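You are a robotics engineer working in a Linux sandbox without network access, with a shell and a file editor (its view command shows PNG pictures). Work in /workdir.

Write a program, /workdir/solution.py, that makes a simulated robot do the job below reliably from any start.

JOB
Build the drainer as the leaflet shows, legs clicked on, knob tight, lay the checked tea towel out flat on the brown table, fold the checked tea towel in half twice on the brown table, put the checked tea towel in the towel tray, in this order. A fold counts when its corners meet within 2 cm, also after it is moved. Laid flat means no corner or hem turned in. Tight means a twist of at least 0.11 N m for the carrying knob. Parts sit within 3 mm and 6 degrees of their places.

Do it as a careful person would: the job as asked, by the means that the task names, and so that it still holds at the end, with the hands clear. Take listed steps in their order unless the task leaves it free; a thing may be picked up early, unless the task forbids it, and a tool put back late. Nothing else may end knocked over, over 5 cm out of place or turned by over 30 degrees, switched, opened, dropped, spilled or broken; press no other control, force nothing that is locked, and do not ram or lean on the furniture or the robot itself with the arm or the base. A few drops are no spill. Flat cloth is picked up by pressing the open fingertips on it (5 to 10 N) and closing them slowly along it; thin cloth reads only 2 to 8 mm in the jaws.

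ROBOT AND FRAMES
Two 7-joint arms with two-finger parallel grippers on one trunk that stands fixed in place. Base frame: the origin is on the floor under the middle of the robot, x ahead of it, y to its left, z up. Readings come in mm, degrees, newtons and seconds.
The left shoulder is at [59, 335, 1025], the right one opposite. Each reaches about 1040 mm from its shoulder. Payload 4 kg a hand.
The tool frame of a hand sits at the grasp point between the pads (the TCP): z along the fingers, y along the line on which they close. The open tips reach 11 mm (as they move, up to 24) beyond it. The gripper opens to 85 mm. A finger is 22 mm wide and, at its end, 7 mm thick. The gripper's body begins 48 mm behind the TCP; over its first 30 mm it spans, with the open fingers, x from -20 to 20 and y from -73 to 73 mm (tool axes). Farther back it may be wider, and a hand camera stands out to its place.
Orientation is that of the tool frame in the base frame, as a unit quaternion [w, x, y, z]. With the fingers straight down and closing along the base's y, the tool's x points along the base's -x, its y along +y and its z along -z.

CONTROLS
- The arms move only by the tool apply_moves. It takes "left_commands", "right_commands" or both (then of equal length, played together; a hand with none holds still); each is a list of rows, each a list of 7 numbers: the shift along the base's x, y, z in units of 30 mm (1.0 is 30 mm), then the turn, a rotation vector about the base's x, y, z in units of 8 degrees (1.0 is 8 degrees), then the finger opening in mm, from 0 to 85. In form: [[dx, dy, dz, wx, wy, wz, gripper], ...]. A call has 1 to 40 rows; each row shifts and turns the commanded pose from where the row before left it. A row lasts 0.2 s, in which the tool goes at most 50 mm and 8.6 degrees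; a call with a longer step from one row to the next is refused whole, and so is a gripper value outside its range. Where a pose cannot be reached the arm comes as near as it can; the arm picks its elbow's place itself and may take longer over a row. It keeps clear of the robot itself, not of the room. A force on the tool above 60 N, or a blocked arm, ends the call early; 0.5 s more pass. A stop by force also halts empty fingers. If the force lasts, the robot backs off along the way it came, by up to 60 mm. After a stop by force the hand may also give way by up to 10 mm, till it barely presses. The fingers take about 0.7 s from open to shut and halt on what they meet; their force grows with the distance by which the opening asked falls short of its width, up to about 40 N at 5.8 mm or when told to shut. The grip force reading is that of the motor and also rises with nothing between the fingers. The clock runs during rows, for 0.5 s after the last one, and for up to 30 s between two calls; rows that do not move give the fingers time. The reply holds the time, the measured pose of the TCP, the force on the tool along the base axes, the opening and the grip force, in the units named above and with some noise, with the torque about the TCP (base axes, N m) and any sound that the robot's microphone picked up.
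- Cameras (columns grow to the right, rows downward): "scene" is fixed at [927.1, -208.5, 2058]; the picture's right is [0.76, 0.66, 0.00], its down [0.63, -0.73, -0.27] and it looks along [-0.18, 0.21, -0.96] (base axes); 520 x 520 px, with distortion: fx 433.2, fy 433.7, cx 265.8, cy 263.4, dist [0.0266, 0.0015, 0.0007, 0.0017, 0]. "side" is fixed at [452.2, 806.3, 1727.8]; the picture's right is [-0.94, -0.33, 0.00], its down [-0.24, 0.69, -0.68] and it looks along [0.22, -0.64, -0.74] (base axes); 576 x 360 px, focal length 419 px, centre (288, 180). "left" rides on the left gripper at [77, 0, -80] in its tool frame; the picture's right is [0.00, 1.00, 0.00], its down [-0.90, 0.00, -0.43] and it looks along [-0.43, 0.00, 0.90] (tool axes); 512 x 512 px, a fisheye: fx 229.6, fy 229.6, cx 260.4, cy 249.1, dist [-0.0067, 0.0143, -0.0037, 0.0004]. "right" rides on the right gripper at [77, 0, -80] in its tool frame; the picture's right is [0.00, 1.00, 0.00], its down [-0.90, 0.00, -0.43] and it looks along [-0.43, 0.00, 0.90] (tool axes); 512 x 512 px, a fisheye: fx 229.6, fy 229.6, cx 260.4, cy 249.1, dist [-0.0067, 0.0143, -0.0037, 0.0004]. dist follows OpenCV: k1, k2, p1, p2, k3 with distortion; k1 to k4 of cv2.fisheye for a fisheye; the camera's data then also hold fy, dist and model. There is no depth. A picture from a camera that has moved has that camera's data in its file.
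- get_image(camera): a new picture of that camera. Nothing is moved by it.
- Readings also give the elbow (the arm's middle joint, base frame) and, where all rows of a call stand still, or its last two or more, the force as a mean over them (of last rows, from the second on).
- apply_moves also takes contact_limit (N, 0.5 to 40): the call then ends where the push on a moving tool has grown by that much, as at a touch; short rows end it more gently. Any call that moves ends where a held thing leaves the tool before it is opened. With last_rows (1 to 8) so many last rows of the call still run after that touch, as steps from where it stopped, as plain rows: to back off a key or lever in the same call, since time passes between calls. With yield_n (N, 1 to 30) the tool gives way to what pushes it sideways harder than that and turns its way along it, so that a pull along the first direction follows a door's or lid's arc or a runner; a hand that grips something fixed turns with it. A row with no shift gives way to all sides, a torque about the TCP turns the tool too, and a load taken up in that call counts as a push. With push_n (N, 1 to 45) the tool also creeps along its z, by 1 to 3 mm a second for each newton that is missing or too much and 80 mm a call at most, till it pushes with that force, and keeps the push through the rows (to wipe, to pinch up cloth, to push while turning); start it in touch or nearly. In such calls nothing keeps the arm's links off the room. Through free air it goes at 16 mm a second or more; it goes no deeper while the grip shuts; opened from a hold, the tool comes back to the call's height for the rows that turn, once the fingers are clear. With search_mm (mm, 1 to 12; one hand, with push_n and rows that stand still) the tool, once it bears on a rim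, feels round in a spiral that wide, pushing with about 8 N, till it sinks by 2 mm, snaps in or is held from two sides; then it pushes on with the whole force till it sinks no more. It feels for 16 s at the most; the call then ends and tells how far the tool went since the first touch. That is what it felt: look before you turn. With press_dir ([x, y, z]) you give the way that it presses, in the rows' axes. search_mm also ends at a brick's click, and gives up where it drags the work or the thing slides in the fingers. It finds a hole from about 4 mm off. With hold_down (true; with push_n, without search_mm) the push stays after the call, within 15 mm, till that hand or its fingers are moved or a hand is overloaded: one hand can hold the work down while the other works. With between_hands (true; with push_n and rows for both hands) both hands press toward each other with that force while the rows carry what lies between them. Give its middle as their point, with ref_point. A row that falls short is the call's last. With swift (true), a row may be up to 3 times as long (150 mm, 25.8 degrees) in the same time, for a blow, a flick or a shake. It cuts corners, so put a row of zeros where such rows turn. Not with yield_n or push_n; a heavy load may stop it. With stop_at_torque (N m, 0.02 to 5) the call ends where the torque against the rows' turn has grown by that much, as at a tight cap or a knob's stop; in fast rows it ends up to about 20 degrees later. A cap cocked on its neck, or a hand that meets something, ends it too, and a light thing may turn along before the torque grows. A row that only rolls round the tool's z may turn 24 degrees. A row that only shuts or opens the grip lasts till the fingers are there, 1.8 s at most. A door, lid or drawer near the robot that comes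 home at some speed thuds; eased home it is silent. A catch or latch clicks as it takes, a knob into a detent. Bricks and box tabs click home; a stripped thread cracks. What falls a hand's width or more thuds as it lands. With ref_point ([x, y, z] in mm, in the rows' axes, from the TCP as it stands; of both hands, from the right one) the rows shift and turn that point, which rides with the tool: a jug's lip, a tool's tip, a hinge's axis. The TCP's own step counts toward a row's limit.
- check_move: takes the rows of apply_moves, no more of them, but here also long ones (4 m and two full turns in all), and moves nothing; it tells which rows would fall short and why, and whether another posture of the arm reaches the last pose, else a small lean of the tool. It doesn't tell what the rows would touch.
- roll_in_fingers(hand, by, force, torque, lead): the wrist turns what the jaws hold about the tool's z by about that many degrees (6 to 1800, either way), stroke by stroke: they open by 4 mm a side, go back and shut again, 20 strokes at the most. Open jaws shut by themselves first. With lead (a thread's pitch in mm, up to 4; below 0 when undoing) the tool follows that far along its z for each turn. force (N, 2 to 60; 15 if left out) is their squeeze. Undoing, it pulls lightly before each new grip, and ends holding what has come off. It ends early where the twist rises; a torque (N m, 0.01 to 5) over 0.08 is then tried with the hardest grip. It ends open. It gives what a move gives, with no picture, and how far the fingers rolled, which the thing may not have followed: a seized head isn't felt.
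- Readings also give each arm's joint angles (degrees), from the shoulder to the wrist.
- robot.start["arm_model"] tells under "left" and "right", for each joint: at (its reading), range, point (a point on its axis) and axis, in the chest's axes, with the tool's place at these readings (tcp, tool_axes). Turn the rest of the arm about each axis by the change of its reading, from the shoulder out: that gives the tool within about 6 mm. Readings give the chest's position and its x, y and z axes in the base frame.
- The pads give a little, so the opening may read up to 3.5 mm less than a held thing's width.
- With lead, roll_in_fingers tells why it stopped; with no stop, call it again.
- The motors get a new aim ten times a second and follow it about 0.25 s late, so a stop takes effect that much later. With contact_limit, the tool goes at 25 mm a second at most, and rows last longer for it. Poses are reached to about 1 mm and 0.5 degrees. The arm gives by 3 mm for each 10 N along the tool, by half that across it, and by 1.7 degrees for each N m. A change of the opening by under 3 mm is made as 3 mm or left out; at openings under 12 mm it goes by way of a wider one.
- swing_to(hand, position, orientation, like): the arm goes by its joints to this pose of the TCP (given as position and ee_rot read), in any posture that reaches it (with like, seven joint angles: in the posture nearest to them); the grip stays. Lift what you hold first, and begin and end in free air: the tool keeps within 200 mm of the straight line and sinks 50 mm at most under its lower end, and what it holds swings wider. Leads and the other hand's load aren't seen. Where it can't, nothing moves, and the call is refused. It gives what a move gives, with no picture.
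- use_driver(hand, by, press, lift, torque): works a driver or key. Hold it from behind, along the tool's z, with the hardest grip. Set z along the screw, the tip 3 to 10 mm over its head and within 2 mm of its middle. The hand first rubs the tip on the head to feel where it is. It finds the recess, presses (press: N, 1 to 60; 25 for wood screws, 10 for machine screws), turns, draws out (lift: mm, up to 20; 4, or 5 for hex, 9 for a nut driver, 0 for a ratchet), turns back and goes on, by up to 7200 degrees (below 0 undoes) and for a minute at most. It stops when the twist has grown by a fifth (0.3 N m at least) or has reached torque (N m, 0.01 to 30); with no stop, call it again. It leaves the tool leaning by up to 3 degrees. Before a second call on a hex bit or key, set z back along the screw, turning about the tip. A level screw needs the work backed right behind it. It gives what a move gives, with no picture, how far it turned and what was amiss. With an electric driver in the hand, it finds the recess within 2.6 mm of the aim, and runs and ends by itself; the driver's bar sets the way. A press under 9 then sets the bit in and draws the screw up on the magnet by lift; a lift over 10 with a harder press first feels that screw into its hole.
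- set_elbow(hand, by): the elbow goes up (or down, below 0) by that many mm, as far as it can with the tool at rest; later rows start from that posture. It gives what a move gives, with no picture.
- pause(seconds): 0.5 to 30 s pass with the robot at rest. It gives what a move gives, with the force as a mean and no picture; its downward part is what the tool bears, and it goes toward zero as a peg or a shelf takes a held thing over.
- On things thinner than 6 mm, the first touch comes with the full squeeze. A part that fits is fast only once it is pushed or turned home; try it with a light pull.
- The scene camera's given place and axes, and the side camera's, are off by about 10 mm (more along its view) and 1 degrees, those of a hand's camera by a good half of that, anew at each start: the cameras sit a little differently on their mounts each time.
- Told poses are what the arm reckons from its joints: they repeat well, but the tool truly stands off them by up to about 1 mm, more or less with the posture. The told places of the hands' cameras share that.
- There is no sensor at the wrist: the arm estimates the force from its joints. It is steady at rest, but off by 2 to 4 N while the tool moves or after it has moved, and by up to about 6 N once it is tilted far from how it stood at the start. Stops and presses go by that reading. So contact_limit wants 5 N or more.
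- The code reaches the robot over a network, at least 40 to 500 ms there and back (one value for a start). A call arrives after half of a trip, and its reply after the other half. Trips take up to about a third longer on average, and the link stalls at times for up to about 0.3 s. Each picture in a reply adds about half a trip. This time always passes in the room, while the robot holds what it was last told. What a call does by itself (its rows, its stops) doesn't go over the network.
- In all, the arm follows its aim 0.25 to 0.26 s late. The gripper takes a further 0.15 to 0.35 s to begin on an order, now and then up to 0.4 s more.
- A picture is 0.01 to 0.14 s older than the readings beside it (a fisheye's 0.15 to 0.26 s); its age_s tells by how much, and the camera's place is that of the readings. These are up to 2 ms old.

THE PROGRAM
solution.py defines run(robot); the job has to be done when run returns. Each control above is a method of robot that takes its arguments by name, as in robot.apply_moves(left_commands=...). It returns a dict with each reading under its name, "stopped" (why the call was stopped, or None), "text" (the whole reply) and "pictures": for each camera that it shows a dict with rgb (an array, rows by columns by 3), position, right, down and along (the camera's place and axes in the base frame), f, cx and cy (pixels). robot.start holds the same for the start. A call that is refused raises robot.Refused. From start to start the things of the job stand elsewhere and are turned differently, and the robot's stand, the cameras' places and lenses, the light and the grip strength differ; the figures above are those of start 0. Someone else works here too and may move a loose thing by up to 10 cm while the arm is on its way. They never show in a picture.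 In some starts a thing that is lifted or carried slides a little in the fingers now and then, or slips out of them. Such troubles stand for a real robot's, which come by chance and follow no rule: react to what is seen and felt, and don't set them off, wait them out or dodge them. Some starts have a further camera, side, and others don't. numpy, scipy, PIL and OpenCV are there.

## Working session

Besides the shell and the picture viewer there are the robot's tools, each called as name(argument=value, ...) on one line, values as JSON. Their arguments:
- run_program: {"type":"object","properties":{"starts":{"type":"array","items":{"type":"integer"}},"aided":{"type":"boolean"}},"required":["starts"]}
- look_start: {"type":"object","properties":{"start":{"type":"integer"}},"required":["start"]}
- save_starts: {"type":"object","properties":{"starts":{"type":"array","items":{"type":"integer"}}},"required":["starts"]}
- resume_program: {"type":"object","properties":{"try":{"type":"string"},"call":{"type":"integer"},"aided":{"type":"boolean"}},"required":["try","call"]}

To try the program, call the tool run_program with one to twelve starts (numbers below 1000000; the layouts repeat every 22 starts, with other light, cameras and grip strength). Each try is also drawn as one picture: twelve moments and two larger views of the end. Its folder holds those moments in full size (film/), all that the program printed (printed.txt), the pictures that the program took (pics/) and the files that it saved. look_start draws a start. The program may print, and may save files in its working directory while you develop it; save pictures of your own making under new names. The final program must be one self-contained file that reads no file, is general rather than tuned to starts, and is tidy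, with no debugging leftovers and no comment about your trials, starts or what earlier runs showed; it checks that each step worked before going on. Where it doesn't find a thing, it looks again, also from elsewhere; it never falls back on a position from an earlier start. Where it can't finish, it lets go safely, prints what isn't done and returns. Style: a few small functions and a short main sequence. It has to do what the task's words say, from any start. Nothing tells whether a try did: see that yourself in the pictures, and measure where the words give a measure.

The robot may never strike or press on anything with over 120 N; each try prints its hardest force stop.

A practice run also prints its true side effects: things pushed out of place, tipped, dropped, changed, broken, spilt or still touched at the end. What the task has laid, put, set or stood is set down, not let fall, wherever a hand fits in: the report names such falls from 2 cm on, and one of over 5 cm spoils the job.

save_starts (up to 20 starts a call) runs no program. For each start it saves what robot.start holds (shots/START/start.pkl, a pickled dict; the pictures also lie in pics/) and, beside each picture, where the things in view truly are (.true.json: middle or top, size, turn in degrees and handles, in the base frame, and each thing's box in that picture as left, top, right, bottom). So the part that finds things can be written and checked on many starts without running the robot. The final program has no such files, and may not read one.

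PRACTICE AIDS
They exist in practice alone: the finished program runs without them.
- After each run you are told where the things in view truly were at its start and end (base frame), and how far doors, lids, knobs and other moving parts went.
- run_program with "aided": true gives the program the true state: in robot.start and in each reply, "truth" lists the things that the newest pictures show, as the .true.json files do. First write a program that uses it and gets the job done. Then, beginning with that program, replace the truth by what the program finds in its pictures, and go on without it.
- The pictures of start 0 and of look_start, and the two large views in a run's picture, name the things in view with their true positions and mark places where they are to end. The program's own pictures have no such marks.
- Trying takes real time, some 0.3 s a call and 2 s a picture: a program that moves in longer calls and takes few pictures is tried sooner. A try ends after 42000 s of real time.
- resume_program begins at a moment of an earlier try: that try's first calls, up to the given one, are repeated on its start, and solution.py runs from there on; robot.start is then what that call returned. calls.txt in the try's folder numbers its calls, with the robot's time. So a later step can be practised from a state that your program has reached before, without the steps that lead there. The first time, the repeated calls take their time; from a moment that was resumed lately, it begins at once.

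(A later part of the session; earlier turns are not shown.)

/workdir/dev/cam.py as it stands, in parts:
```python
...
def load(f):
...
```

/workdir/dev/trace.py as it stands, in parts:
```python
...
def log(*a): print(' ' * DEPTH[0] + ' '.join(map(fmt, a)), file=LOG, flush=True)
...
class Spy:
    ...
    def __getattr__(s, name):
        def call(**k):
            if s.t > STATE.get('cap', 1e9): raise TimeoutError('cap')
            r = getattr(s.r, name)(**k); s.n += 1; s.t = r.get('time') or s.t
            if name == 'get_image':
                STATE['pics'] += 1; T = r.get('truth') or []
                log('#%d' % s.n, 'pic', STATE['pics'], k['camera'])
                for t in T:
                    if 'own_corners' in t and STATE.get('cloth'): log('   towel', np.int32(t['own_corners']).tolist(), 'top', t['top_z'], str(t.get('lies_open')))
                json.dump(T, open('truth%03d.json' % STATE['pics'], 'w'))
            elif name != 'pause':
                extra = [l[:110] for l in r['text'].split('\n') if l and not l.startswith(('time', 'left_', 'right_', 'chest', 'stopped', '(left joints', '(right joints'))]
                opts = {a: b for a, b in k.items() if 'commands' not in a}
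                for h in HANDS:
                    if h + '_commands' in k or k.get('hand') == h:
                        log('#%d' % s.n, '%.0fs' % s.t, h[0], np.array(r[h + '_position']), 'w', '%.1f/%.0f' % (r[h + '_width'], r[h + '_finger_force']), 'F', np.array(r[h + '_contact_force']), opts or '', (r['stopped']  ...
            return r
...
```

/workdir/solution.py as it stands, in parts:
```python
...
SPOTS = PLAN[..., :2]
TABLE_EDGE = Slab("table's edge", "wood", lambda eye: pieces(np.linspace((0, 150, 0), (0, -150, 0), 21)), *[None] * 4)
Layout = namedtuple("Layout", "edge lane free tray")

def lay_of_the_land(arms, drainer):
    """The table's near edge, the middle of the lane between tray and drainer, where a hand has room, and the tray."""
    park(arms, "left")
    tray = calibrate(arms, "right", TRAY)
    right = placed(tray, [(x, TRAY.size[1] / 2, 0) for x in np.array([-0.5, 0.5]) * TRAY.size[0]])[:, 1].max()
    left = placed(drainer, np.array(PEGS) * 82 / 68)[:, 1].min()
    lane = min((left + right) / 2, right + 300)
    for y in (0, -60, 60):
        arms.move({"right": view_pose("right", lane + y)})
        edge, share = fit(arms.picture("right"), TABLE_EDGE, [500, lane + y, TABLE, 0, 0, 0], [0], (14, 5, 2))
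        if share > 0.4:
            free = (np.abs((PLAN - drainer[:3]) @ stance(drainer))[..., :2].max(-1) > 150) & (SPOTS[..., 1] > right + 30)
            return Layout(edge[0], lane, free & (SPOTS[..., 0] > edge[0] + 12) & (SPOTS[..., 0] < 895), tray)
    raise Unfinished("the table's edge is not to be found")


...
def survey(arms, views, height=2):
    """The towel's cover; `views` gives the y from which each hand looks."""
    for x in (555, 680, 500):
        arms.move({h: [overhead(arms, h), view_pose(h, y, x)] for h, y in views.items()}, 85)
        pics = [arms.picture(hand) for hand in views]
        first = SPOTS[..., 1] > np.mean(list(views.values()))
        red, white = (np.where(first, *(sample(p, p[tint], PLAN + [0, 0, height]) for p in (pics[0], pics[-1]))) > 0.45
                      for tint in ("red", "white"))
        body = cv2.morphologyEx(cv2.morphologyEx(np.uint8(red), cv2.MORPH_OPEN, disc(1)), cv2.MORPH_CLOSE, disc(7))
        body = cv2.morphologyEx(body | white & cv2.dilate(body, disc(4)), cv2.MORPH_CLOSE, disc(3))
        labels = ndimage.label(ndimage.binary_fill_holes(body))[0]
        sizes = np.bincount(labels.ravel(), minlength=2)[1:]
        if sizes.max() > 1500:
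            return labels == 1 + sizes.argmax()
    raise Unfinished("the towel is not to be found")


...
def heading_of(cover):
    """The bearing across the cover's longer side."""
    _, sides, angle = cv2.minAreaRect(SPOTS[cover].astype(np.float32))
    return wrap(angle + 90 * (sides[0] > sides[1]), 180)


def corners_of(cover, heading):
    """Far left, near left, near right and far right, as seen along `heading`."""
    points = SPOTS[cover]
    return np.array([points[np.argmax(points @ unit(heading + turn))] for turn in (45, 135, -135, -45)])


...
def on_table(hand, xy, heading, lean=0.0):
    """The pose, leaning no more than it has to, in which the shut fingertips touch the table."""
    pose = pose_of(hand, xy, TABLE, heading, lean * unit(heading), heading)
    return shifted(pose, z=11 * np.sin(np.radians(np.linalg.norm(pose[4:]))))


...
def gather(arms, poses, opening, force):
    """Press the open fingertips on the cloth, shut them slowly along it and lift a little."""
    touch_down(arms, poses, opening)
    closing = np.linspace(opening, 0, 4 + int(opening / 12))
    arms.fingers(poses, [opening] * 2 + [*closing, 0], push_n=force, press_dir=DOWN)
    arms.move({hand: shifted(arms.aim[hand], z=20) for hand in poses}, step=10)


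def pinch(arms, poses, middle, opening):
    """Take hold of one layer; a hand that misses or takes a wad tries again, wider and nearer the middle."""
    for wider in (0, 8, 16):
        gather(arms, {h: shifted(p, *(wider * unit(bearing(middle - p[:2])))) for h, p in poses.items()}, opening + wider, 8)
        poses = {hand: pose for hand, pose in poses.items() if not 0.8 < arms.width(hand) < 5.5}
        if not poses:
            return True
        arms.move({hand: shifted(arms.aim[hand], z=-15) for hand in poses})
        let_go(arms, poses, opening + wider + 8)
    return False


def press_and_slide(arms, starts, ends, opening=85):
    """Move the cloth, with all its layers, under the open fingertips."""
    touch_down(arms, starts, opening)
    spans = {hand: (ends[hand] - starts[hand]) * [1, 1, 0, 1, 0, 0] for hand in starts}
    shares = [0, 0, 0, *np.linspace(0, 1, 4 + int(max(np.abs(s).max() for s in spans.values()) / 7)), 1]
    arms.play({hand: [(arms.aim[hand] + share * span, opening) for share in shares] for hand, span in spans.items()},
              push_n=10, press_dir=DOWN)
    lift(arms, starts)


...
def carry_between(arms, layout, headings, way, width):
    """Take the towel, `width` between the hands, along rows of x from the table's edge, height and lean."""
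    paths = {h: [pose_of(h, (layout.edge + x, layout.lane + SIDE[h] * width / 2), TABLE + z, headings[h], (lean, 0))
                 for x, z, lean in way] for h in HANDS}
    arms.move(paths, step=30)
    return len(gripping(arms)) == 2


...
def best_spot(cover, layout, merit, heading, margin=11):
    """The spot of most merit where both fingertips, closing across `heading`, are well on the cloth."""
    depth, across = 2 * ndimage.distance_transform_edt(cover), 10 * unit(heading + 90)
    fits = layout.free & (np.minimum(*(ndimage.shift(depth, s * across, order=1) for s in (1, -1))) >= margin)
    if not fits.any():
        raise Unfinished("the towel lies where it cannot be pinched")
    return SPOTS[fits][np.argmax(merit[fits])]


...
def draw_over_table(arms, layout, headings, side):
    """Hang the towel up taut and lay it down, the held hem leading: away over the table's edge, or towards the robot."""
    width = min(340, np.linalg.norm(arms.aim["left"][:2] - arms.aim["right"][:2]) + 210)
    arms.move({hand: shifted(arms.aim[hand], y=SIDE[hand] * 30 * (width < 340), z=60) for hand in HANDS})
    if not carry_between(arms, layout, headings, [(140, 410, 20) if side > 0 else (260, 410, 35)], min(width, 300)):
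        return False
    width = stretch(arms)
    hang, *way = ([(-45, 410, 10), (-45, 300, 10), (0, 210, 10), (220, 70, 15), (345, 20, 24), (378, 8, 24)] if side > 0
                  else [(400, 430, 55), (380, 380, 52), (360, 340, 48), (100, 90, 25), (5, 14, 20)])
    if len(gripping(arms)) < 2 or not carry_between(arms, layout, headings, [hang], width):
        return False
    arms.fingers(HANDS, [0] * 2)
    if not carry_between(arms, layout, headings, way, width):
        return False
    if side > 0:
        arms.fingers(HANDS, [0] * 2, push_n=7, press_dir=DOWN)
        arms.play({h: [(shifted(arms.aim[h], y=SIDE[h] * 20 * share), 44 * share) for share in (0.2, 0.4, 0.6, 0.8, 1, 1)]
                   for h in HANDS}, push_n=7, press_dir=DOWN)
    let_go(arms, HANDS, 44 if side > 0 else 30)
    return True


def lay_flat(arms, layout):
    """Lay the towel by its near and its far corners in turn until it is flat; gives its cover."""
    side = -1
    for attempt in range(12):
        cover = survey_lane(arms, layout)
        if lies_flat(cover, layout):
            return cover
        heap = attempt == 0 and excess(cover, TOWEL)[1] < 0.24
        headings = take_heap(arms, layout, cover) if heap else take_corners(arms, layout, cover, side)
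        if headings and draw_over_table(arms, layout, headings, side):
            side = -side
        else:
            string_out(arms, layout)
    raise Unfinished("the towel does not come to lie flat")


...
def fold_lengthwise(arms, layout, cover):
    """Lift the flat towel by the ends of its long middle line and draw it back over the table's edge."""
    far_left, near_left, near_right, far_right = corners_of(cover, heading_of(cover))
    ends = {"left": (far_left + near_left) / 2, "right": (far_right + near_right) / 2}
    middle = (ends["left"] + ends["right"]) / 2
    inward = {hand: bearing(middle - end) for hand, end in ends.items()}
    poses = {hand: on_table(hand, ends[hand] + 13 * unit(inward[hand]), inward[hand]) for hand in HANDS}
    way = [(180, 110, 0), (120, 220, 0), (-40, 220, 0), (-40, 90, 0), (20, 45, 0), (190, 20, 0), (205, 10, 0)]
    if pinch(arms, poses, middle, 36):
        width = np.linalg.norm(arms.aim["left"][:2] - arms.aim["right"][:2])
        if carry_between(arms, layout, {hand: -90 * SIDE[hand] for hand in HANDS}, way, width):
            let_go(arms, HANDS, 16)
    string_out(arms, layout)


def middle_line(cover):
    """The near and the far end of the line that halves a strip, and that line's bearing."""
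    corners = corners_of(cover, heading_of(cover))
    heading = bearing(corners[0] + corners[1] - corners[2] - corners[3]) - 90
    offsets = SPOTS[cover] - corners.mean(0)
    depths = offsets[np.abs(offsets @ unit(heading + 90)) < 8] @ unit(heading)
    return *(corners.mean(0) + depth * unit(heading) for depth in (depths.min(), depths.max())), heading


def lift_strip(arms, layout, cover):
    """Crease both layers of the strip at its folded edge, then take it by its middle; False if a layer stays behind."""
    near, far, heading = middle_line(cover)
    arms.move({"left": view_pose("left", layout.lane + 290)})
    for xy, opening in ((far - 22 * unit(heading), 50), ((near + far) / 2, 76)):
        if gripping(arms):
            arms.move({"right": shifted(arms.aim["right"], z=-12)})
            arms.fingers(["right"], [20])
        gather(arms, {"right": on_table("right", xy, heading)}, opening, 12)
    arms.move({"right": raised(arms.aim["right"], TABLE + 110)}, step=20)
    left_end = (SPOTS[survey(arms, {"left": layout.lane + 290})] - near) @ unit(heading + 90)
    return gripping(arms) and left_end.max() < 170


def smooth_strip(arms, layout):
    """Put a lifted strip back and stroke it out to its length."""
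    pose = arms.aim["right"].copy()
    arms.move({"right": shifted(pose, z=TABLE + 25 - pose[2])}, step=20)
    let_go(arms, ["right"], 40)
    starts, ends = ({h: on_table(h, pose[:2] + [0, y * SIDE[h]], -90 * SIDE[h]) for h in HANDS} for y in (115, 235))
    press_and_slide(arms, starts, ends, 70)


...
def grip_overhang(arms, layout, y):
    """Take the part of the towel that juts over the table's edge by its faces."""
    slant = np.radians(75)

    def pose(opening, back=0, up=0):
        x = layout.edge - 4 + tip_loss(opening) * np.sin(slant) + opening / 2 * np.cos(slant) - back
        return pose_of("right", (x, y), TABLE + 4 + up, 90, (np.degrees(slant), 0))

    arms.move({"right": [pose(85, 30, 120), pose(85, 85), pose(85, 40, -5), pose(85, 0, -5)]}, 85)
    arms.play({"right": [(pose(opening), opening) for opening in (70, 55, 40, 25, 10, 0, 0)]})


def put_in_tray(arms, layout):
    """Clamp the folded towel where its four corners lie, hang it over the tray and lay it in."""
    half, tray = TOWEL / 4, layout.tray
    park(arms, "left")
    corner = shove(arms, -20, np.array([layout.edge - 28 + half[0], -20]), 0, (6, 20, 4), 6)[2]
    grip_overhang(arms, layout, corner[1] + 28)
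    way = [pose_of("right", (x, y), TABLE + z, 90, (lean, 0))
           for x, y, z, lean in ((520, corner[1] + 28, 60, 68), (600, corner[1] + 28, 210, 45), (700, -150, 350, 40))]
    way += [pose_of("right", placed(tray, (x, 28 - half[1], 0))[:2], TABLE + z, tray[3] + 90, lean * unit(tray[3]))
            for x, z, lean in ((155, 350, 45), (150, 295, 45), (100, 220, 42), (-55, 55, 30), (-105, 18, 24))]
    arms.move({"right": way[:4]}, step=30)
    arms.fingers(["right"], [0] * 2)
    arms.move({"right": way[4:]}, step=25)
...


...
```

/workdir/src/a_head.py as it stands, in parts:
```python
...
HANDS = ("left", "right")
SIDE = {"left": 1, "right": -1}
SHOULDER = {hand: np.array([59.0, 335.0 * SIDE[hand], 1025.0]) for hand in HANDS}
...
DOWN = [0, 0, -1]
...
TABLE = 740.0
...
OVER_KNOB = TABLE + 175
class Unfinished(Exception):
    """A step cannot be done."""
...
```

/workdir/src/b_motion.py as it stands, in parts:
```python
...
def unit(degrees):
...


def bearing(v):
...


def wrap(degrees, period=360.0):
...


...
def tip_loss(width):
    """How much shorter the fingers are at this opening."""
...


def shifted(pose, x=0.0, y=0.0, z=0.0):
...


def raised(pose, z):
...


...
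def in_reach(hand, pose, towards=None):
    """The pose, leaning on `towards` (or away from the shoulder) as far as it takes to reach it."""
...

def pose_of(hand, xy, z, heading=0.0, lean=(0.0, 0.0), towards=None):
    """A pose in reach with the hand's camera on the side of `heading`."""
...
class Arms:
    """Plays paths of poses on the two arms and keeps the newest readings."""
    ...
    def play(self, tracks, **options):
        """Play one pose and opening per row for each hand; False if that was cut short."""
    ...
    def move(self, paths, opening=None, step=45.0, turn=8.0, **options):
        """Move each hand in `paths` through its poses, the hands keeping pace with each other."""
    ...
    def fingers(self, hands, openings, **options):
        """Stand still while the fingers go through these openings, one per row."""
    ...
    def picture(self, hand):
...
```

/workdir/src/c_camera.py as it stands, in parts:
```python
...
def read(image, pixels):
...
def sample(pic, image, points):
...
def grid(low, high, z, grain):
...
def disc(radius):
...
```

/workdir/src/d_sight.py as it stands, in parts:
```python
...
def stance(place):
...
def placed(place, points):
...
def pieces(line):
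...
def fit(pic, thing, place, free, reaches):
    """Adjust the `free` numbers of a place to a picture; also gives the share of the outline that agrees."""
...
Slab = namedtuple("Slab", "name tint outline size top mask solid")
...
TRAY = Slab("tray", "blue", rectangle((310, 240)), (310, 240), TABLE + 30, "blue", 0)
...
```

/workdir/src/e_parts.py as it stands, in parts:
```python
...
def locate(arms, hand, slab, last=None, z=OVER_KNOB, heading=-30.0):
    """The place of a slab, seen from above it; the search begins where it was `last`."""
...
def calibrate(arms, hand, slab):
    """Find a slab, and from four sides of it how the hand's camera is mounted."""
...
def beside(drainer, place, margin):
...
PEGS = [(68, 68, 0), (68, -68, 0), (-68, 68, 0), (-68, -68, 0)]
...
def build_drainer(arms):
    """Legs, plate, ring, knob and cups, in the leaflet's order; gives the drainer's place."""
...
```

View /workdir/v/m.png

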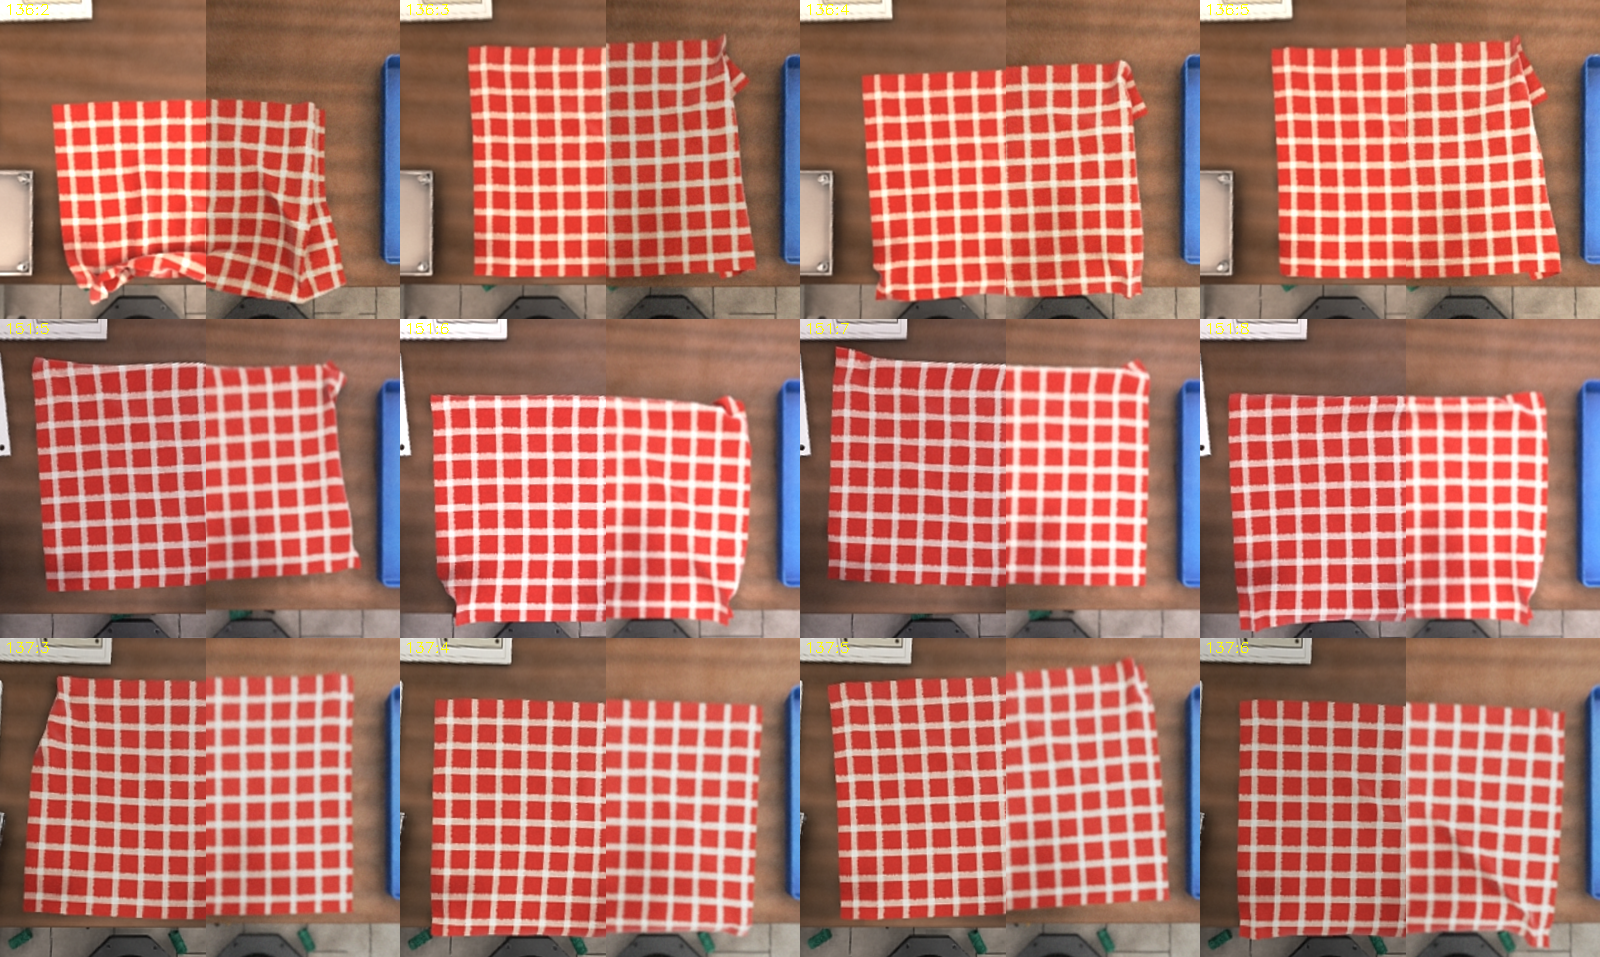

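```bash
cd /workdir && cp src/f_cloth.py scratch/f_cloth_021.py && cat > src/f_cloth.py <<'EOF'


# ---------------------------------------------------------------- seeing the towel
# A cover marks the spots of the table's plan that the towel lies on.

TOWEL = np.array([512.0, 369.0])
PLAN = grid((440, -600), (1100, 600), TABLE, 2)
SPOTS = PLAN[..., :2]
TABLE_EDGE = Slab("table's edge", "wood", lambda eye: pieces(np.linspace((0, 150, 0), (0, -150, 0), 21)), *[None] * 4)
Layout = namedtuple("Layout", "edge lane free tray")


def lay_of_the_land(arms, drainer):
    """The table's near edge, the middle of the lane between tray and drainer, where a hand has room, and the tray."""
    park(arms, "left")
    tray = calibrate(arms, "right", TRAY)
    right = placed(tray, [(x, TRAY.size[1] / 2, 0) for x in np.array([-0.5, 0.5]) * TRAY.size[0]])[:, 1].max()
    left = placed(drainer, np.array(PEGS) * 82 / 68)[:, 1].min()
    lane = min((left + right) / 2, right + 300)
    for y in (0, -60, 60):
        arms.move({"right": view_pose("right", lane + y)})
        edge, share = fit(arms.picture("right"), TABLE_EDGE, [500, lane + y, TABLE, 0, 0, 0], [0], (14, 5, 2))
        if share > 0.4:
            free = beside(drainer, PLAN, 68) & (np.abs(outside(tray, PLAN)) > 30)
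            return Layout(edge[0], lane, free & (SPOTS[..., 0] > edge[0] + 12) & (SPOTS[..., 0] < 895), tray)
    raise Unfinished("the table's edge is not to be found")


def outside(tray, points):
    """How far points lie outside the tray's rim."""
    return (np.abs((points - tray[:3]) @ stance(tray))[..., :2] - np.divide(TRAY.size, 2)).max(-1)


def view_pose(hand, y, x=555.0):
    return pose_of(hand, (x, y), TABLE + 256, 0, (10, 0))


def overhead(arms, hand):
    return in_reach(hand, raised(arms.aim[hand], OVER_KNOB + 10))


def park(arms, hand):
    arms.move({hand: [overhead(arms, hand), view_pose(hand, 400 * SIDE[hand], 520)]}, 85)


def survey(arms, views, height=2):
    """The towel's cover; `views` gives the y from which each hand looks."""
    for x in (555, 680, 500):
        arms.move({h: [overhead(arms, h), view_pose(h, y, x)] for h, y in views.items()}, 85)
        pics = [arms.picture(hand) for hand in views]
        first = SPOTS[..., 1] > np.mean(list(views.values()))
        red, white = (np.where(first, *(sample(p, p[tint], PLAN + [0, 0, height]) for p in (pics[0], pics[-1]))) > 0.45
                      for tint in ("red", "white"))
        body = cv2.morphologyEx(cv2.morphologyEx(np.uint8(red), cv2.MORPH_OPEN, disc(1)), cv2.MORPH_CLOSE, disc(7))
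        body = cv2.morphologyEx(body | white & cv2.dilate(body, disc(4)), cv2.MORPH_CLOSE, disc(3))
        labels = ndimage.label(ndimage.binary_fill_holes(body))[0]
        sizes = np.bincount(labels.ravel(), minlength=2)[1:]
        if sizes.max() > 1500:
            return labels == 1 + sizes.argmax()
    raise Unfinished("the towel is not to be found")


def survey_lane(arms, layout):
    return survey(arms, {hand: layout.lane + 150 * SIDE[hand] for hand in HANDS})


def heading_of(cover):
    """The bearing across the cover's longer side."""
    _, sides, angle = cv2.minAreaRect(SPOTS[cover].astype(np.float32))
    return wrap(angle + 90 * (sides[0] > sides[1]), 180)


def corners_of(cover, heading):
    """Far left, near left, near right and far right, as seen along `heading`."""
    points = SPOTS[cover]
    return np.array([points[np.argmax(points @ unit(heading + turn))] for turn in (45, 135, -135, -45)])


def share_of(cover, size):
    return 4 * cover.sum() / np.prod(size)


def bluntness(cover):
    """The largest share of a disc round a corner that the towel covers: about 0.3 if no corner is turned in."""
    return max(cover[np.linalg.norm(SPOTS - corner, axis=-1) < 28].mean() for corner in corners_of(cover, heading_of(cover)))


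def is_rectangle(cover, size, slack):
    """Whether the cover is a full rectangle with sharp corners and sides within `slack` of this size."""
    corners = corners_of(cover, heading_of(cover))
    excess = np.linalg.norm(corners - np.roll(corners, 1, axis=0), axis=1) - np.tile(size, 2)
    full = share_of(cover, size) > 1 - slack / size[1]
    return np.abs(excess).max() < slack and full and bluntness(cover) < 0.33 + slack / 600


# ---------------------------------------------------------------- handling cloth

def on_table(hand, xy, heading, lean=0.0):
    """The pose, leaning no more than it has to, in which the shut fingertips touch the table."""
    pose = pose_of(hand, xy, TABLE, heading, lean * unit(heading), heading)
    return shifted(pose, z=11 * np.sin(np.radians(np.linalg.norm(pose[4:]))))


def touch_down(arms, poses, opening):
    poses = {hand: shifted(pose, z=3 - tip_loss(opening)) for hand, pose in poses.items()}
    arms.move({h: [raised(arms.aim[h], TABLE + 60), shifted(p, z=70), shifted(p, z=22)] for h, p in poses.items()}, opening)
    arms.move(poses, step=5, contact_limit=8)


def lift(arms, hands, height=70):
    arms.move({hand: [shifted(arms.aim[hand], z=15), shifted(arms.aim[hand], z=height)] for hand in hands}, step=30)


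def let_go(arms, hands, opening):
    arms.fingers(hands, [opening])
    lift(arms, hands)


def gripping(arms):
    return [hand for hand in HANDS if arms.opening[hand] == 0 and arms.width(hand) > 0.25]


def tighten(arms):
    """Fingers that have halted on the cloth with little force are told anew to shut."""
    for _ in range(2):
        slack = [hand for hand in gripping(arms) if arms.reply[hand + "_finger_force"] < 20]
        if slack:
            arms.fingers(slack, [3.2, 0])


def gather(arms, poses, opening, force):
    """Press the open fingertips on the cloth, shut them slowly along it and lift a little."""
    touch_down(arms, poses, opening)
    closing = np.linspace(opening, 0, 4 + int(opening / 12))
    arms.fingers(poses, [opening] * 2 + [*closing, 0], push_n=force, press_dir=DOWN)
    arms.move({hand: shifted(arms.aim[hand], z=20) for hand in poses}, step=10)
    tighten(arms)


def pinch(arms, poses, middle, opening):
    """Take hold of one layer; a hand that misses or takes a wad tries again, wider and nearer the middle."""
    for wider, thickest in ((0, 3.8), (8, 4.6), (16, 30)):
        gather(arms, {h: shifted(p, *(wider * unit(bearing(middle - p[:2])))) for h, p in poses.items()}, opening + wider, 8)
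        poses = {hand: pose for hand, pose in poses.items() if not 0.25 < arms.width(hand) < thickest}
        if not poses:
            return True
        arms.move({hand: shifted(arms.aim[hand], z=-15) for hand in poses})
        let_go(arms, poses, opening + wider + 8)
    return False


def press_and_slide(arms, starts, ends, opening=85):
    """Move the cloth, with all its layers, under the open fingertips."""
    touch_down(arms, starts, opening)
    spans = {hand: (ends[hand] - starts[hand]) * [1, 1, 0, 1, 0, 0] for hand in starts}
    rows = 4 + int(max(np.abs(span * [1, 1, 0, 2, 0, 0]).max() for span in spans.values()) / 7)
    shares = [0, 0, 0, *np.linspace(0, 1, rows), 1]
    arms.play({hand: [(arms.aim[hand] + share * span, opening) for share in shares] for hand, span in spans.items()},
              push_n=10, press_dir=DOWN)
    lift(arms, starts)


def string_out(arms, layout):
    """Put the towel back in the lane with whichever hand still has it."""
    holding = gripping(arms)
    if len(holding) == 2:
        arms.fingers(["left"], [40])
    for hand in holding[-1:]:
        park(arms, HANDS[hand == "left"])
        start = arms.aim[hand][0] - layout.edge, (arms.aim[hand][1] - layout.lane) * SIDE[hand], 400, 15
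        way = [start, (start[0], -40, 400, 15), (290, -60, 400, 40), (250, 170, 15, 12)]
        arms.move({hand: [pose_of(hand, (layout.edge + x, layout.lane + y * SIDE[hand]), TABLE + z, 0, (lean, 0))
                          for x, y, z, lean in way]}, step=30)
        let_go(arms, [hand], 40)


def carry_between(arms, layout, headings, way, width):
    """Take the towel, `width` between the hands, along rows of x from the table's edge, height and lean."""
    paths = {h: [pose_of(h, (layout.edge + x, layout.lane + SIDE[h] * width / 2), TABLE + z, headings[h], (lean, 0))
                 for x, z, lean in way] for h in HANDS}
    arms.move(paths, step=30)
    tighten(arms)
    return len(gripping(arms)) == 2


def apart(arms):
    return np.linalg.norm(arms.aim["left"][:2] - arms.aim["right"][:2])


def spread(arms, width, **options):
    arms.move({hand: shifted(arms.aim[hand], y=SIDE[hand] * (width - apart(arms)) / 2) for hand in HANDS}, **options)
    return apart(arms)


def stretch(arms, least):
    """Draw the hands apart until the cloth is taut, which a second pull confirms; gives the width to hold it at."""
    spread(arms, max(least, apart(arms) + 12), step=12)
    width = spread(arms, TOWEL[0], step=5, contact_limit=5)
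    while width < TOWEL[0] - 100 and spread(arms, TOWEL[0], step=5, contact_limit=5) > width + 12:
        width = apart(arms)
    return width - 6


# ---------------------------------------------------------------- laying the towel out

def best_spot(hand, cover, layout, merit, heading, margin=11):
    """The spot of most merit where both fingertips, closing across `heading`, are well on the cloth."""
    depth, across = 2 * ndimage.distance_transform_edt(cover), 10 * unit(heading + 90)
    fits = np.minimum(*(ndimage.shift(depth, s * across, order=1) for s in (1, -1))) >= margin
    fits &= layout.free & (np.linalg.norm(SPOTS - SHOULDER[hand][:2], axis=-1) < 890)
    if not fits.any():
        raise Unfinished("the towel lies where it cannot be pinched")
    return SPOTS[fits][np.argmax(merit[fits])]


def facing(hand, xy, wanted):
    """The heading nearest to the wanted one in which the hand reaches a spot without leaning far."""
    outward = bearing(xy - SHOULDER[hand][:2])
    return next((h for h in np.linspace(wanted, outward, 10) if np.hypot(*on_table(hand, xy, h)[4:]) < 35), outward)


def take_hold(arms, cover, poses, opening):
    """Pinch with both hands, one after the other where they would be in each other's way."""
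    middle, distance = SPOTS[cover].mean(0), np.linalg.norm(poses["left"][:2] - poses["right"][:2])
    if distance > 220:
        return pinch(arms, poses, middle, opening)
    if not pinch(arms, {"left": poses["left"]}, middle, 32):
        return False
    arms.move({"left": arms.aim["left"] + [0, max(10, 135 - distance), 0, 0, 0, -28 * (distance < 170)]})
    return pinch(arms, {"right": poses["right"]}, middle, opening)


def open_heap(arms, layout, cover):
    """Take a heap by its left tip and by the hem at its middle, untwist what is between and lay it down."""
    heading = heading_of(cover)
    along, depth = SPOTS @ unit(heading + 90), SPOTS @ unit(heading)
    middle = (along[cover].min() + along[cover].max()) / 2
    tip = best_spot("left", cover, layout, along - depth, heading - 15, 7)
    hem = best_spot("right", cover, layout, -depth - 3 * np.abs(along - middle), heading, 8)
    poses = {"left": on_table("left", tip, heading - 15, 20), "right": on_table("right", hem, heading + 45, 12)}
    return take_hold(arms, cover, poses, 36) and draw_over_table(arms, layout, {"left": 0, "right": 135}, -1, 320)


def lay_by_hem(arms, layout, cover, ahead, side):
    """Take the two corners that are far (side 1) or near (side -1) as seen along `ahead`, and lay the towel down."""
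    poses, headings = {}, {}
    for hand in HANDS:
        merit = SPOTS @ (SIDE[hand] * unit(ahead + 90) + side * unit(ahead))
        heading = facing(hand, best_spot(hand, cover, layout, merit, ahead), ahead)
        poses[hand] = on_table(hand, best_spot(hand, cover, layout, merit, heading), heading, 12)
        headings[hand] = heading - ahead
    return take_hold(arms, cover, poses, 32) and draw_over_table(arms, layout, headings, side, apart(arms))


def draw_over_table(arms, layout, headings, side, span):
    """Hang the towel up taut and lay it down, the held hem leading: away over the table's edge, or towards the robot."""
    arms.move({hand: shifted(arms.aim[hand], y=SIDE[hand] * 30 * (apart(arms) < 170), z=60) for hand in HANDS})
    if not carry_between(arms, layout, headings, [(140, 410, 20) if side > 0 else (260, 410, 35)], np.clip(span - 25, 185, 300)):
        return False
    width = stretch(arms, span - 30)
    hang, *way = ([(-45, 410, 10), (-45, 300, 10), (0, 210, 10), (220, 70, 15), (345, 20, 24), (378, 8, 24)] if side > 0
                  else [(400, 430, 55), (380, 380, 52), (360, 340, 48), (100, 90, 25), (5, 14, 20)])
    if len(gripping(arms)) < 2 or not carry_between(arms, layout, headings, [hang], width):
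        return False
    arms.fingers(HANDS, [0] * 2)
    if not carry_between(arms, layout, headings, way, width):
        return False
    if side > 0:
        arms.fingers(HANDS, [0] * 2, push_n=7, press_dir=DOWN)
        arms.play({h: [(shifted(arms.aim[h], y=SIDE[h] * 20 * share), 44 * share) for share in (0.2, 0.4, 0.6, 0.8, 1, 1)]
                   for h in HANDS}, push_n=7, press_dir=DOWN)
    let_go(arms, HANDS, 44 if side > 0 else 30)
    return True


def fetch(arms, layout, cover):
    """Pinch, with the nearer hand, a towel that has come to lie outside the lane."""
    middle = SPOTS[cover].mean(0)
    hand = HANDS[int(middle[1] < layout.lane)]
    heading = bearing(middle - SHOULDER[hand][:2])
    spot = best_spot(hand, cover, layout, -np.linalg.norm(SPOTS - middle, axis=-1), heading)
    park(arms, HANDS[hand == "left"])
    pinch(arms, {hand: shifted(on_table(hand, spot, heading), z=5)}, middle, 40)


def lay_flat(arms, layout, untouched):
    """Lay the towel by its near and its far hem in turn, now and then by a side hem, until it is flat; gives its cover."""
    side = -1
    for attempt in range(18):
        cover = survey_lane(arms, layout)
        heading, stray = heading_of(cover), np.mean(layout.free[cover] & (outside(layout.tray, PLAN[cover]) > 0)) < 0.55
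        if is_rectangle(cover, TOWEL, min(22, 11 + attempt)) and abs(heading) < 30 and SPOTS[cover][:, 0].min() > layout.edge - 8:
            return cover
        if abs(heading) > 45 or attempt % 6 == 5:
            side, heading = 1, wrap(heading, 90) - 90
        if untouched and attempt == 0 and side < 0 and share_of(cover, TOWEL) < 0.24:
            laid = open_heap(arms, layout, cover)
        else:
            laid = fetch(arms, layout, cover) if stray else lay_by_hem(arms, layout, cover, heading, side)
        if laid:
            side = -side
        else:
            string_out(arms, layout)
    raise Unfinished("the towel does not come to lie flat")


# ---------------------------------------------------------------- folding the towel

def fold_lengthwise(arms, layout, cover):
    """Lift the flat towel by the ends of its long middle line and draw it back over the table's edge."""
    far_left, near_left, near_right, far_right = corners_of(cover, heading_of(cover))
    ends = {"left": (far_left + near_left) / 2, "right": (far_right + near_right) / 2}
    middle = (ends["left"] + ends["right"]) / 2
    inward = {hand: bearing(middle - end) for hand, end in ends.items()}
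    poses = {hand: on_table(hand, ends[hand] + 13 * unit(inward[hand]), inward[hand]) for hand in HANDS}
    way = [(180, 110, 0), (120, 220, 0), (-40, 220, 0), (-40, 90, 0), (20, 45, 0), (190, 20, 0), (205, 10, 0)]
    if pinch(arms, poses, middle, 36) and carry_between(arms, layout, {h: -90 * SIDE[h] for h in HANDS}, way, apart(arms)):
        let_go(arms, HANDS, 16)
    string_out(arms, layout)


def middle_line(cover):
    """The near and the far end of the line that halves a strip, and that line's bearing."""
    corners = corners_of(cover, heading_of(cover))
    heading = bearing(corners[0] + corners[1] - corners[2] - corners[3]) - 90
    middle = corners.mean(0) + 2 * unit(heading + 90)
    offsets = SPOTS[cover] - middle
    depths = offsets[np.abs(offsets @ unit(heading + 90)) < 8] @ unit(heading)
    return *(middle + depth * unit(heading) for depth in (depths.min(), depths.max())), heading


def lift_strip(arms, layout, cover):
    """Crease both layers of the strip at its folded edge, then take it by its middle; False if a layer stays behind."""
    near, far, heading = middle_line(cover)
    arms.move({"left": view_pose("left", layout.lane + 290)})
    for xy, opening in ((far - 22 * unit(heading), 50), ((near + far) / 2, 76)):
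        if gripping(arms):
            arms.move({"right": shifted(arms.aim["right"], z=-12)})
            arms.fingers(["right"], [20])
        gather(arms, {"right": on_table("right", xy, heading)}, opening, 12)
    arms.move({"right": raised(arms.aim["right"], TABLE + 110)}, step=20)
    tighten(arms)
    left_end = (SPOTS[survey(arms, {"left": layout.lane + 290})] - near) @ unit(heading + 90)
    return gripping(arms) and left_end.max() < 170


def smooth_strip(arms):
    """Put a lifted strip back and stroke it out to its length."""
    pose = arms.aim["right"].copy()
    arms.move({"right": shifted(pose, z=TABLE + 25 - pose[2])}, step=20)
    let_go(arms, ["right"], 40)
    starts, ends = ({h: on_table(h, pose[:2] + [0, y * SIDE[h]], -90 * SIDE[h]) for h in HANDS} for y in (115, 235))
    press_and_slide(arms, starts, ends, 70)


def fold_across(arms, layout):
    """Hang the lifted strip up, turn it a quarter round and draw it back over the table's edge."""
    way = [pose_of("right", (layout.edge + x, layout.lane - 40), TABLE + z, 90, towards=0)
           for x, z in ((-40, 280), (-40, 130), (30, 60), (225, 25), (245, 13))]
    arms.move({"right": [shifted(raised(arms.aim["right"], TABLE + 280), x=-25), way[0]]}, step=30, turn=6)
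    arms.fingers(["right"], [0] * 2)
    arms.move({"right": way[1:]}, step=25)
    arms.fingers(["right"], [22])
    arms.move({"right": [shifted(way[-1], z=18), shifted(way[-1], x=40, z=26) + [0, 0, 0, 0, 7, 0]]}, step=15)


def fold_twice(arms, layout, cover, slack):
    """Fold the flat towel in half twice; False if a fold does not come out even."""
    fold_lengthwise(arms, layout, cover)
    for _ in range(3):
        cover = survey_lane(arms, layout)
        if not is_rectangle(cover, TOWEL / [1, 2], slack):
            break
        if lift_strip(arms, layout, cover):
            fold_across(arms, layout)
            return is_rectangle(survey(arms, {"right": layout.lane - 40}, 6), TOWEL / 2, slack)
        smooth_strip(arms)
    return False


# ---------------------------------------------------------------- putting the towel away

HOLD = dict(at=(-99, -71), skew=35, turn=-35, lean=25, hang=280)


def shove(arms, view, goal, heading, slack, height):
    """Slide and turn the folded towel until its middle is at `goal` and its length along `heading`; gives its cover."""
    for left in range(4, -1, -1):
        cover = survey(arms, {"right": view}, height)
        turn = wrap(heading - heading_of(cover) - 90, 180)
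        middle = corners_of(cover, heading - turn).mean(0)
        if not left or np.all(np.abs([*(middle - goal), turn]) < slack):
            return cover
        start, end = (on_table("right", xy, share * turn) for xy, share in ((middle, -0.5), (goal, 0.5)))
        press_and_slide(arms, {"right": shifted(start, z=height)}, {"right": end})


def grip_overhang(arms, layout, y, heading):
    """Take the part of the towel that juts over the table's edge by its faces."""
    slant = np.radians(75)

    def pose(opening, back=0, up=0):
        ahead = tip_loss(opening) * np.sin(slant) + opening / 2 * np.cos(slant) - back
        xy = (layout.edge - 4 - 11 * unit(heading)[1], y) + ahead * unit(heading)
        return pose_of("right", xy, TABLE + 4 + up, heading + 90, np.degrees(slant) * unit(heading))

    arms.move({"right": [pose(85, 30, 120), pose(85, 85), pose(85, 40, -5), pose(85, 0, -5)]}, 85)
    arms.play({"right": [(pose(opening), opening) for opening in (70, 55, 40, 25, 10, 0, 0)]})
    tighten(arms)


def put_in_tray(arms, layout):
    """Clamp the folded towel where its four corners lie, hang it over the tray and lay it in."""
    at, skew, turn, lean, hang = (HOLD[key] for key in ("at", "skew", "turn", "lean", "hang"))
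    park(arms, "left")
    tray = locate(arms, "right", TRAY, layout.tray, OVER_KNOB + 60, 45.0)
    offset = placed(np.r_[0, 0, 0, turn, 0, 0], [*at, 0])[:2]
    grip = np.array([layout.edge - 4 - 11 * unit(turn + skew)[1], -70 + 2.5 * (turn + skew)])
    cover = shove(arms, -20, grip - offset, turn, (7, 20, 5), 6)
    y = corners_of(cover, turn)[2][1] + (offset - placed(np.r_[0, 0, 0, turn, 0, 0], [*(-TOWEL / 4), 0])[:2])[1]
    grip_overhang(arms, layout, y, turn + skew)
    heading, goal = tray[3] + skew, placed(tray, [*at, 0])[:2]
    way = [pose_of("right", (x, y), TABLE + z, h + 90, slant * unit(h))
           for x, y, z, slant, h in ((520, y, 60, 68, turn + skew), (600, y, 210, 45, turn + skew), (700, -150, hang + 90, 40, skew))]
    way += [pose_of("right", goal + s * unit(heading), TABLE + z, heading + 90, slant * unit(heading))
            for s, z, slant in ((hang + 5, hang + 90, lean), (hang + 5, hang + 30, lean), (hang - 45, hang - 30, lean),
                                (45, 55, min(30, lean)), (-3, 18, 24))]
    arms.move({"right": way[:4]}, step=30)
    arms.fingers(["right"], [0] * 2)
    if not gripping(arms):
        return False
    arms.move({"right": way[4:]}, step=25)
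    let_go(arms, ["right"], 26)
    cover = shove(arms, tray[1], tray[:2], tray[3], (20, 18, 6), 10)
    return outside(tray, PLAN[cover]).max() < 5


def finish_towel(arms, drainer):
    layout = lay_of_the_land(arms, drainer)
    for attempt in range(4):
        cover = lay_flat(arms, layout, attempt == 0)
        if fold_twice(arms, layout, cover, 14 + 2 * attempt) and put_in_tray(arms, layout):
            return
    raise Unfinished("the towel does not come to lie evenly folded in the tray")
EOF
cat > src/z_main.py <<'EOF'


# ---------------------------------------------------------------- the job

def clear_hands(arms):
    """Set down what a hand still holds, open both and take them out of the way."""
    arms.carried = None
    for hand in HANDS:
        if arms.opening[hand] == 0 and arms.width(hand) > 0.25:
            pose = arms.aim[hand]
            arms.move({hand: np.r_[max(pose[0], 560), pose[1], TABLE + 10, pose[3:]]}, contact_limit=7)
            arms.fingers([hand], [min(85, arms.width(hand) + 16)])
        arms.move({hand: overhead(arms, hand)})
        park(arms, hand)


def run(robot):
    arms = Arms(robot)
    to_do = ["build the drainer", "lay the towel flat, fold it twice and put it in the tray"]
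    try:
        drainer = build_drainer(arms)
        to_do.pop(0)
        finish_towel(arms, drainer)
        to_do.pop(0)
    except (Unfinished, robot.Refused) as trouble:
        print(f"Stopped, as {trouble}. Not done: {'; '.join(to_do)}.")
    clear_hands(arms)
EOF
python3 - <<'EOF'
import re,glob
# check the rectangle test against the covers and true gaps of run 021
src=''.join(open(f).read() for f in sorted(glob.glob('/workdir/src/[a-y]_*.py')))
exec(src)
for d in sorted(glob.glob('/workdir/runs/021_*')):
    L=open(d+'/log.txt').read()
    for m in re.finditer(r'SURVEY (\d+) .*sides (\S+) area (\S+) blunt (\S+).*\n(?:.*\n){0,4}?\s*TRUE survey.* open (\S+) gaps (\S+)',L):
        c=np.load(d+'/cover%02d.npz'%int(m[1]))['c']; a=float(m[3])
        size=TOWEL if a>0.93 else TOWEL/[1,2] if 0.48<a<0.54 else TOWEL/2 if 0.235<a<0.27 else None
        if size is not None:
            s=next((s for s in range(6,30) if is_rectangle(c,size,s)),99)
            print(d[-3:],m[1],m[2],m[3],m[4],'slack',s,'|',m[5],m[6])
EOF
```

```text
133 4 (500,368,510,354) 0.995 0.29 slack 15 | 0.99 (505,631,352,373,618,513)
133 5 (504,184,502,182) 0.508 0.38 slack 28 | 0.51 (511,521,21,9,505,515)
133 7 (250,186,256,166) 0.261 0.37 slack 27 | 0.27 (12,20,14,22,29,24)
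133 8 (264,174,256,166) 0.261 0.39 slack 99 | 0.27 (12,20,14,22,29,24)
133 9 (262,178,256,164) 0.260 0.37 slack 27 | 0.26 (12,20,13,22,28,24)
135 3 (516,366,514,364) 1.023 0.33 slack 6 | 0.99 (514,633,370,373,634,513)
135 4 (512,186,514,184) 0.512 0.30 slack 6 | 0.51 (516,516,8,5,514,514)
135 6 (518,184,504,184) 0.506 0.30 slack 8 | 0.51 (505,508,9,5,502,505)
135 8 (254,182,256,184) 0.254 0.32 slack 6 | 0.26 (8,7,7,14,11,8)
135 9 (254,182,258,184) 0.255 0.32 slack 6 | 0.26 (8,7,7,14,11,8)
135 10 (238,188,256,192) 0.250 0.31 slack 18 | 0.26 (9,10,10,15,12,13)
135 11 (238,182,254,190) 0.247 0.31 slack 18 | 0.25 (8,10,8,15,12,12)
135 12 (236,186,252,190) 0.245 0.32 slack 20 | 0.25 (8,10,8,15,13,13)
137 3 (440,371,512,368) 0.977 0.32 slack 99 | 0.96 (421,548,370,359,632,516)
137 4 (508,366,484,341) 0.965 0.32 slack 28 | 0.98 (515,627,368,371,629,501)
137 5 (475,364,510,378) 0.997 0.32 slack 99 | 0.99 (496,637,374,368,617,515)
137 6 (504,366,480,365) 0.952 0.32 slack 99 | 0.96 (510,624,369,370,616,485)
137 7 (504,366,508,366) 1.001 0.31 slack 8 | 0.99 (511,632,372,370,631,511)
137 8 (504,180,512,180) 0.501 0.31 slack 8 | 0.5 (516,517,8,2,515,516)
137 10 (248,180,252,178) 0.247 0.35 slack 15 | 0.25 (3,6,5,13,13,11)
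137 11 (250,180,252,176) 0.247 0.33 slack 9 | 0.25 (3,6,5,13,13,11)
137 12 (248,180,254,174) 0.242 0.33 slack 11 | 0.26 (3,10,8,13,14,13)
138 3 (502,364,506,354) 0.990 0.34 slack 15 | 0.98 (507,628,360,372,623,509)
138 4 (502,178,506,180) 0.505 0.37 slack 25 | 0.51 (513,526,25,13,502,515)
145 3 (510,368,512,362) 1.008 0.30 slack 7 | 0.98 (513,630,368,372,634,513)
145 4 (506,186,506,182) 0.502 0.30 slack 6 | 0.5 (516,514,5,4,515,513)
145 6 (514,174,514,180) 0.502 0.34 slack 11 | 0.51 (512,519,8,9,504,511)
146 3 (506,366,512,362) 1.012 0.32 slack 7 | 0.99 (513,631,368,372,634,514)
146 4 (510,184,510,182) 0.508 0.32 slack 6 | 0.51 (516,516,2,5,514,514)
146 6 (254,182,256,178) 0.253 0.31 slack 7 | 0.25 (4,8,3,5,6,9)
146 7 (256,184,254,182) 0.255 0.31 slack 6 | 0.25 (4,8,3,5,6,9)
146 8 (256,184,248,178) 0.246 0.30 slack 8 | 0.26 (5,9,4,5,7,10)
147 3 (506,364,510,364) 1.010 0.32 slack 6 | 1.0 (511,630,370,369,631,511)
147 4 (510,184,510,182) 0.505 0.32 slack 6 | 0.5 (513,513,4,8,513,513)
147 6 (256,184,248,182) 0.252 0.33 slack 8 | 0.26 (17,17,2,8,17,18)
147 7 (254,184,250,184) 0.254 0.34 slack 6 | 0.26 (17,17,2,8,17,18)
147 8 (250,186,248,180) 0.247 0.32 slack 8 | 0.26 (16,17,1,8,17,19)
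148 3 (490,355,506,362) 0.990 0.32 slack 22 | 0.98 (495,614,367,361,629,512)
148 4 (504,182,508,180) 0.502 0.32 slack 8 | 0.5 (514,514,2,3,514,514)
148 6 (510,182,512,178) 0.499 0.31 slack 7 | 0.51 (510,516,7,9,502,508)
148 8 (230,159,258,174) 0.239 0.39 slack 99 | 0.24 (1,22,21,7,8,25)
148 9 (225,160,255,172) 0.236 0.37 slack 99 | 0.24 (1,22,21,7,8,25)
151 7 (494,358,508,352) 0.940 0.31 slack 23 | 0.91 (482,618,365,357,609,511)
```

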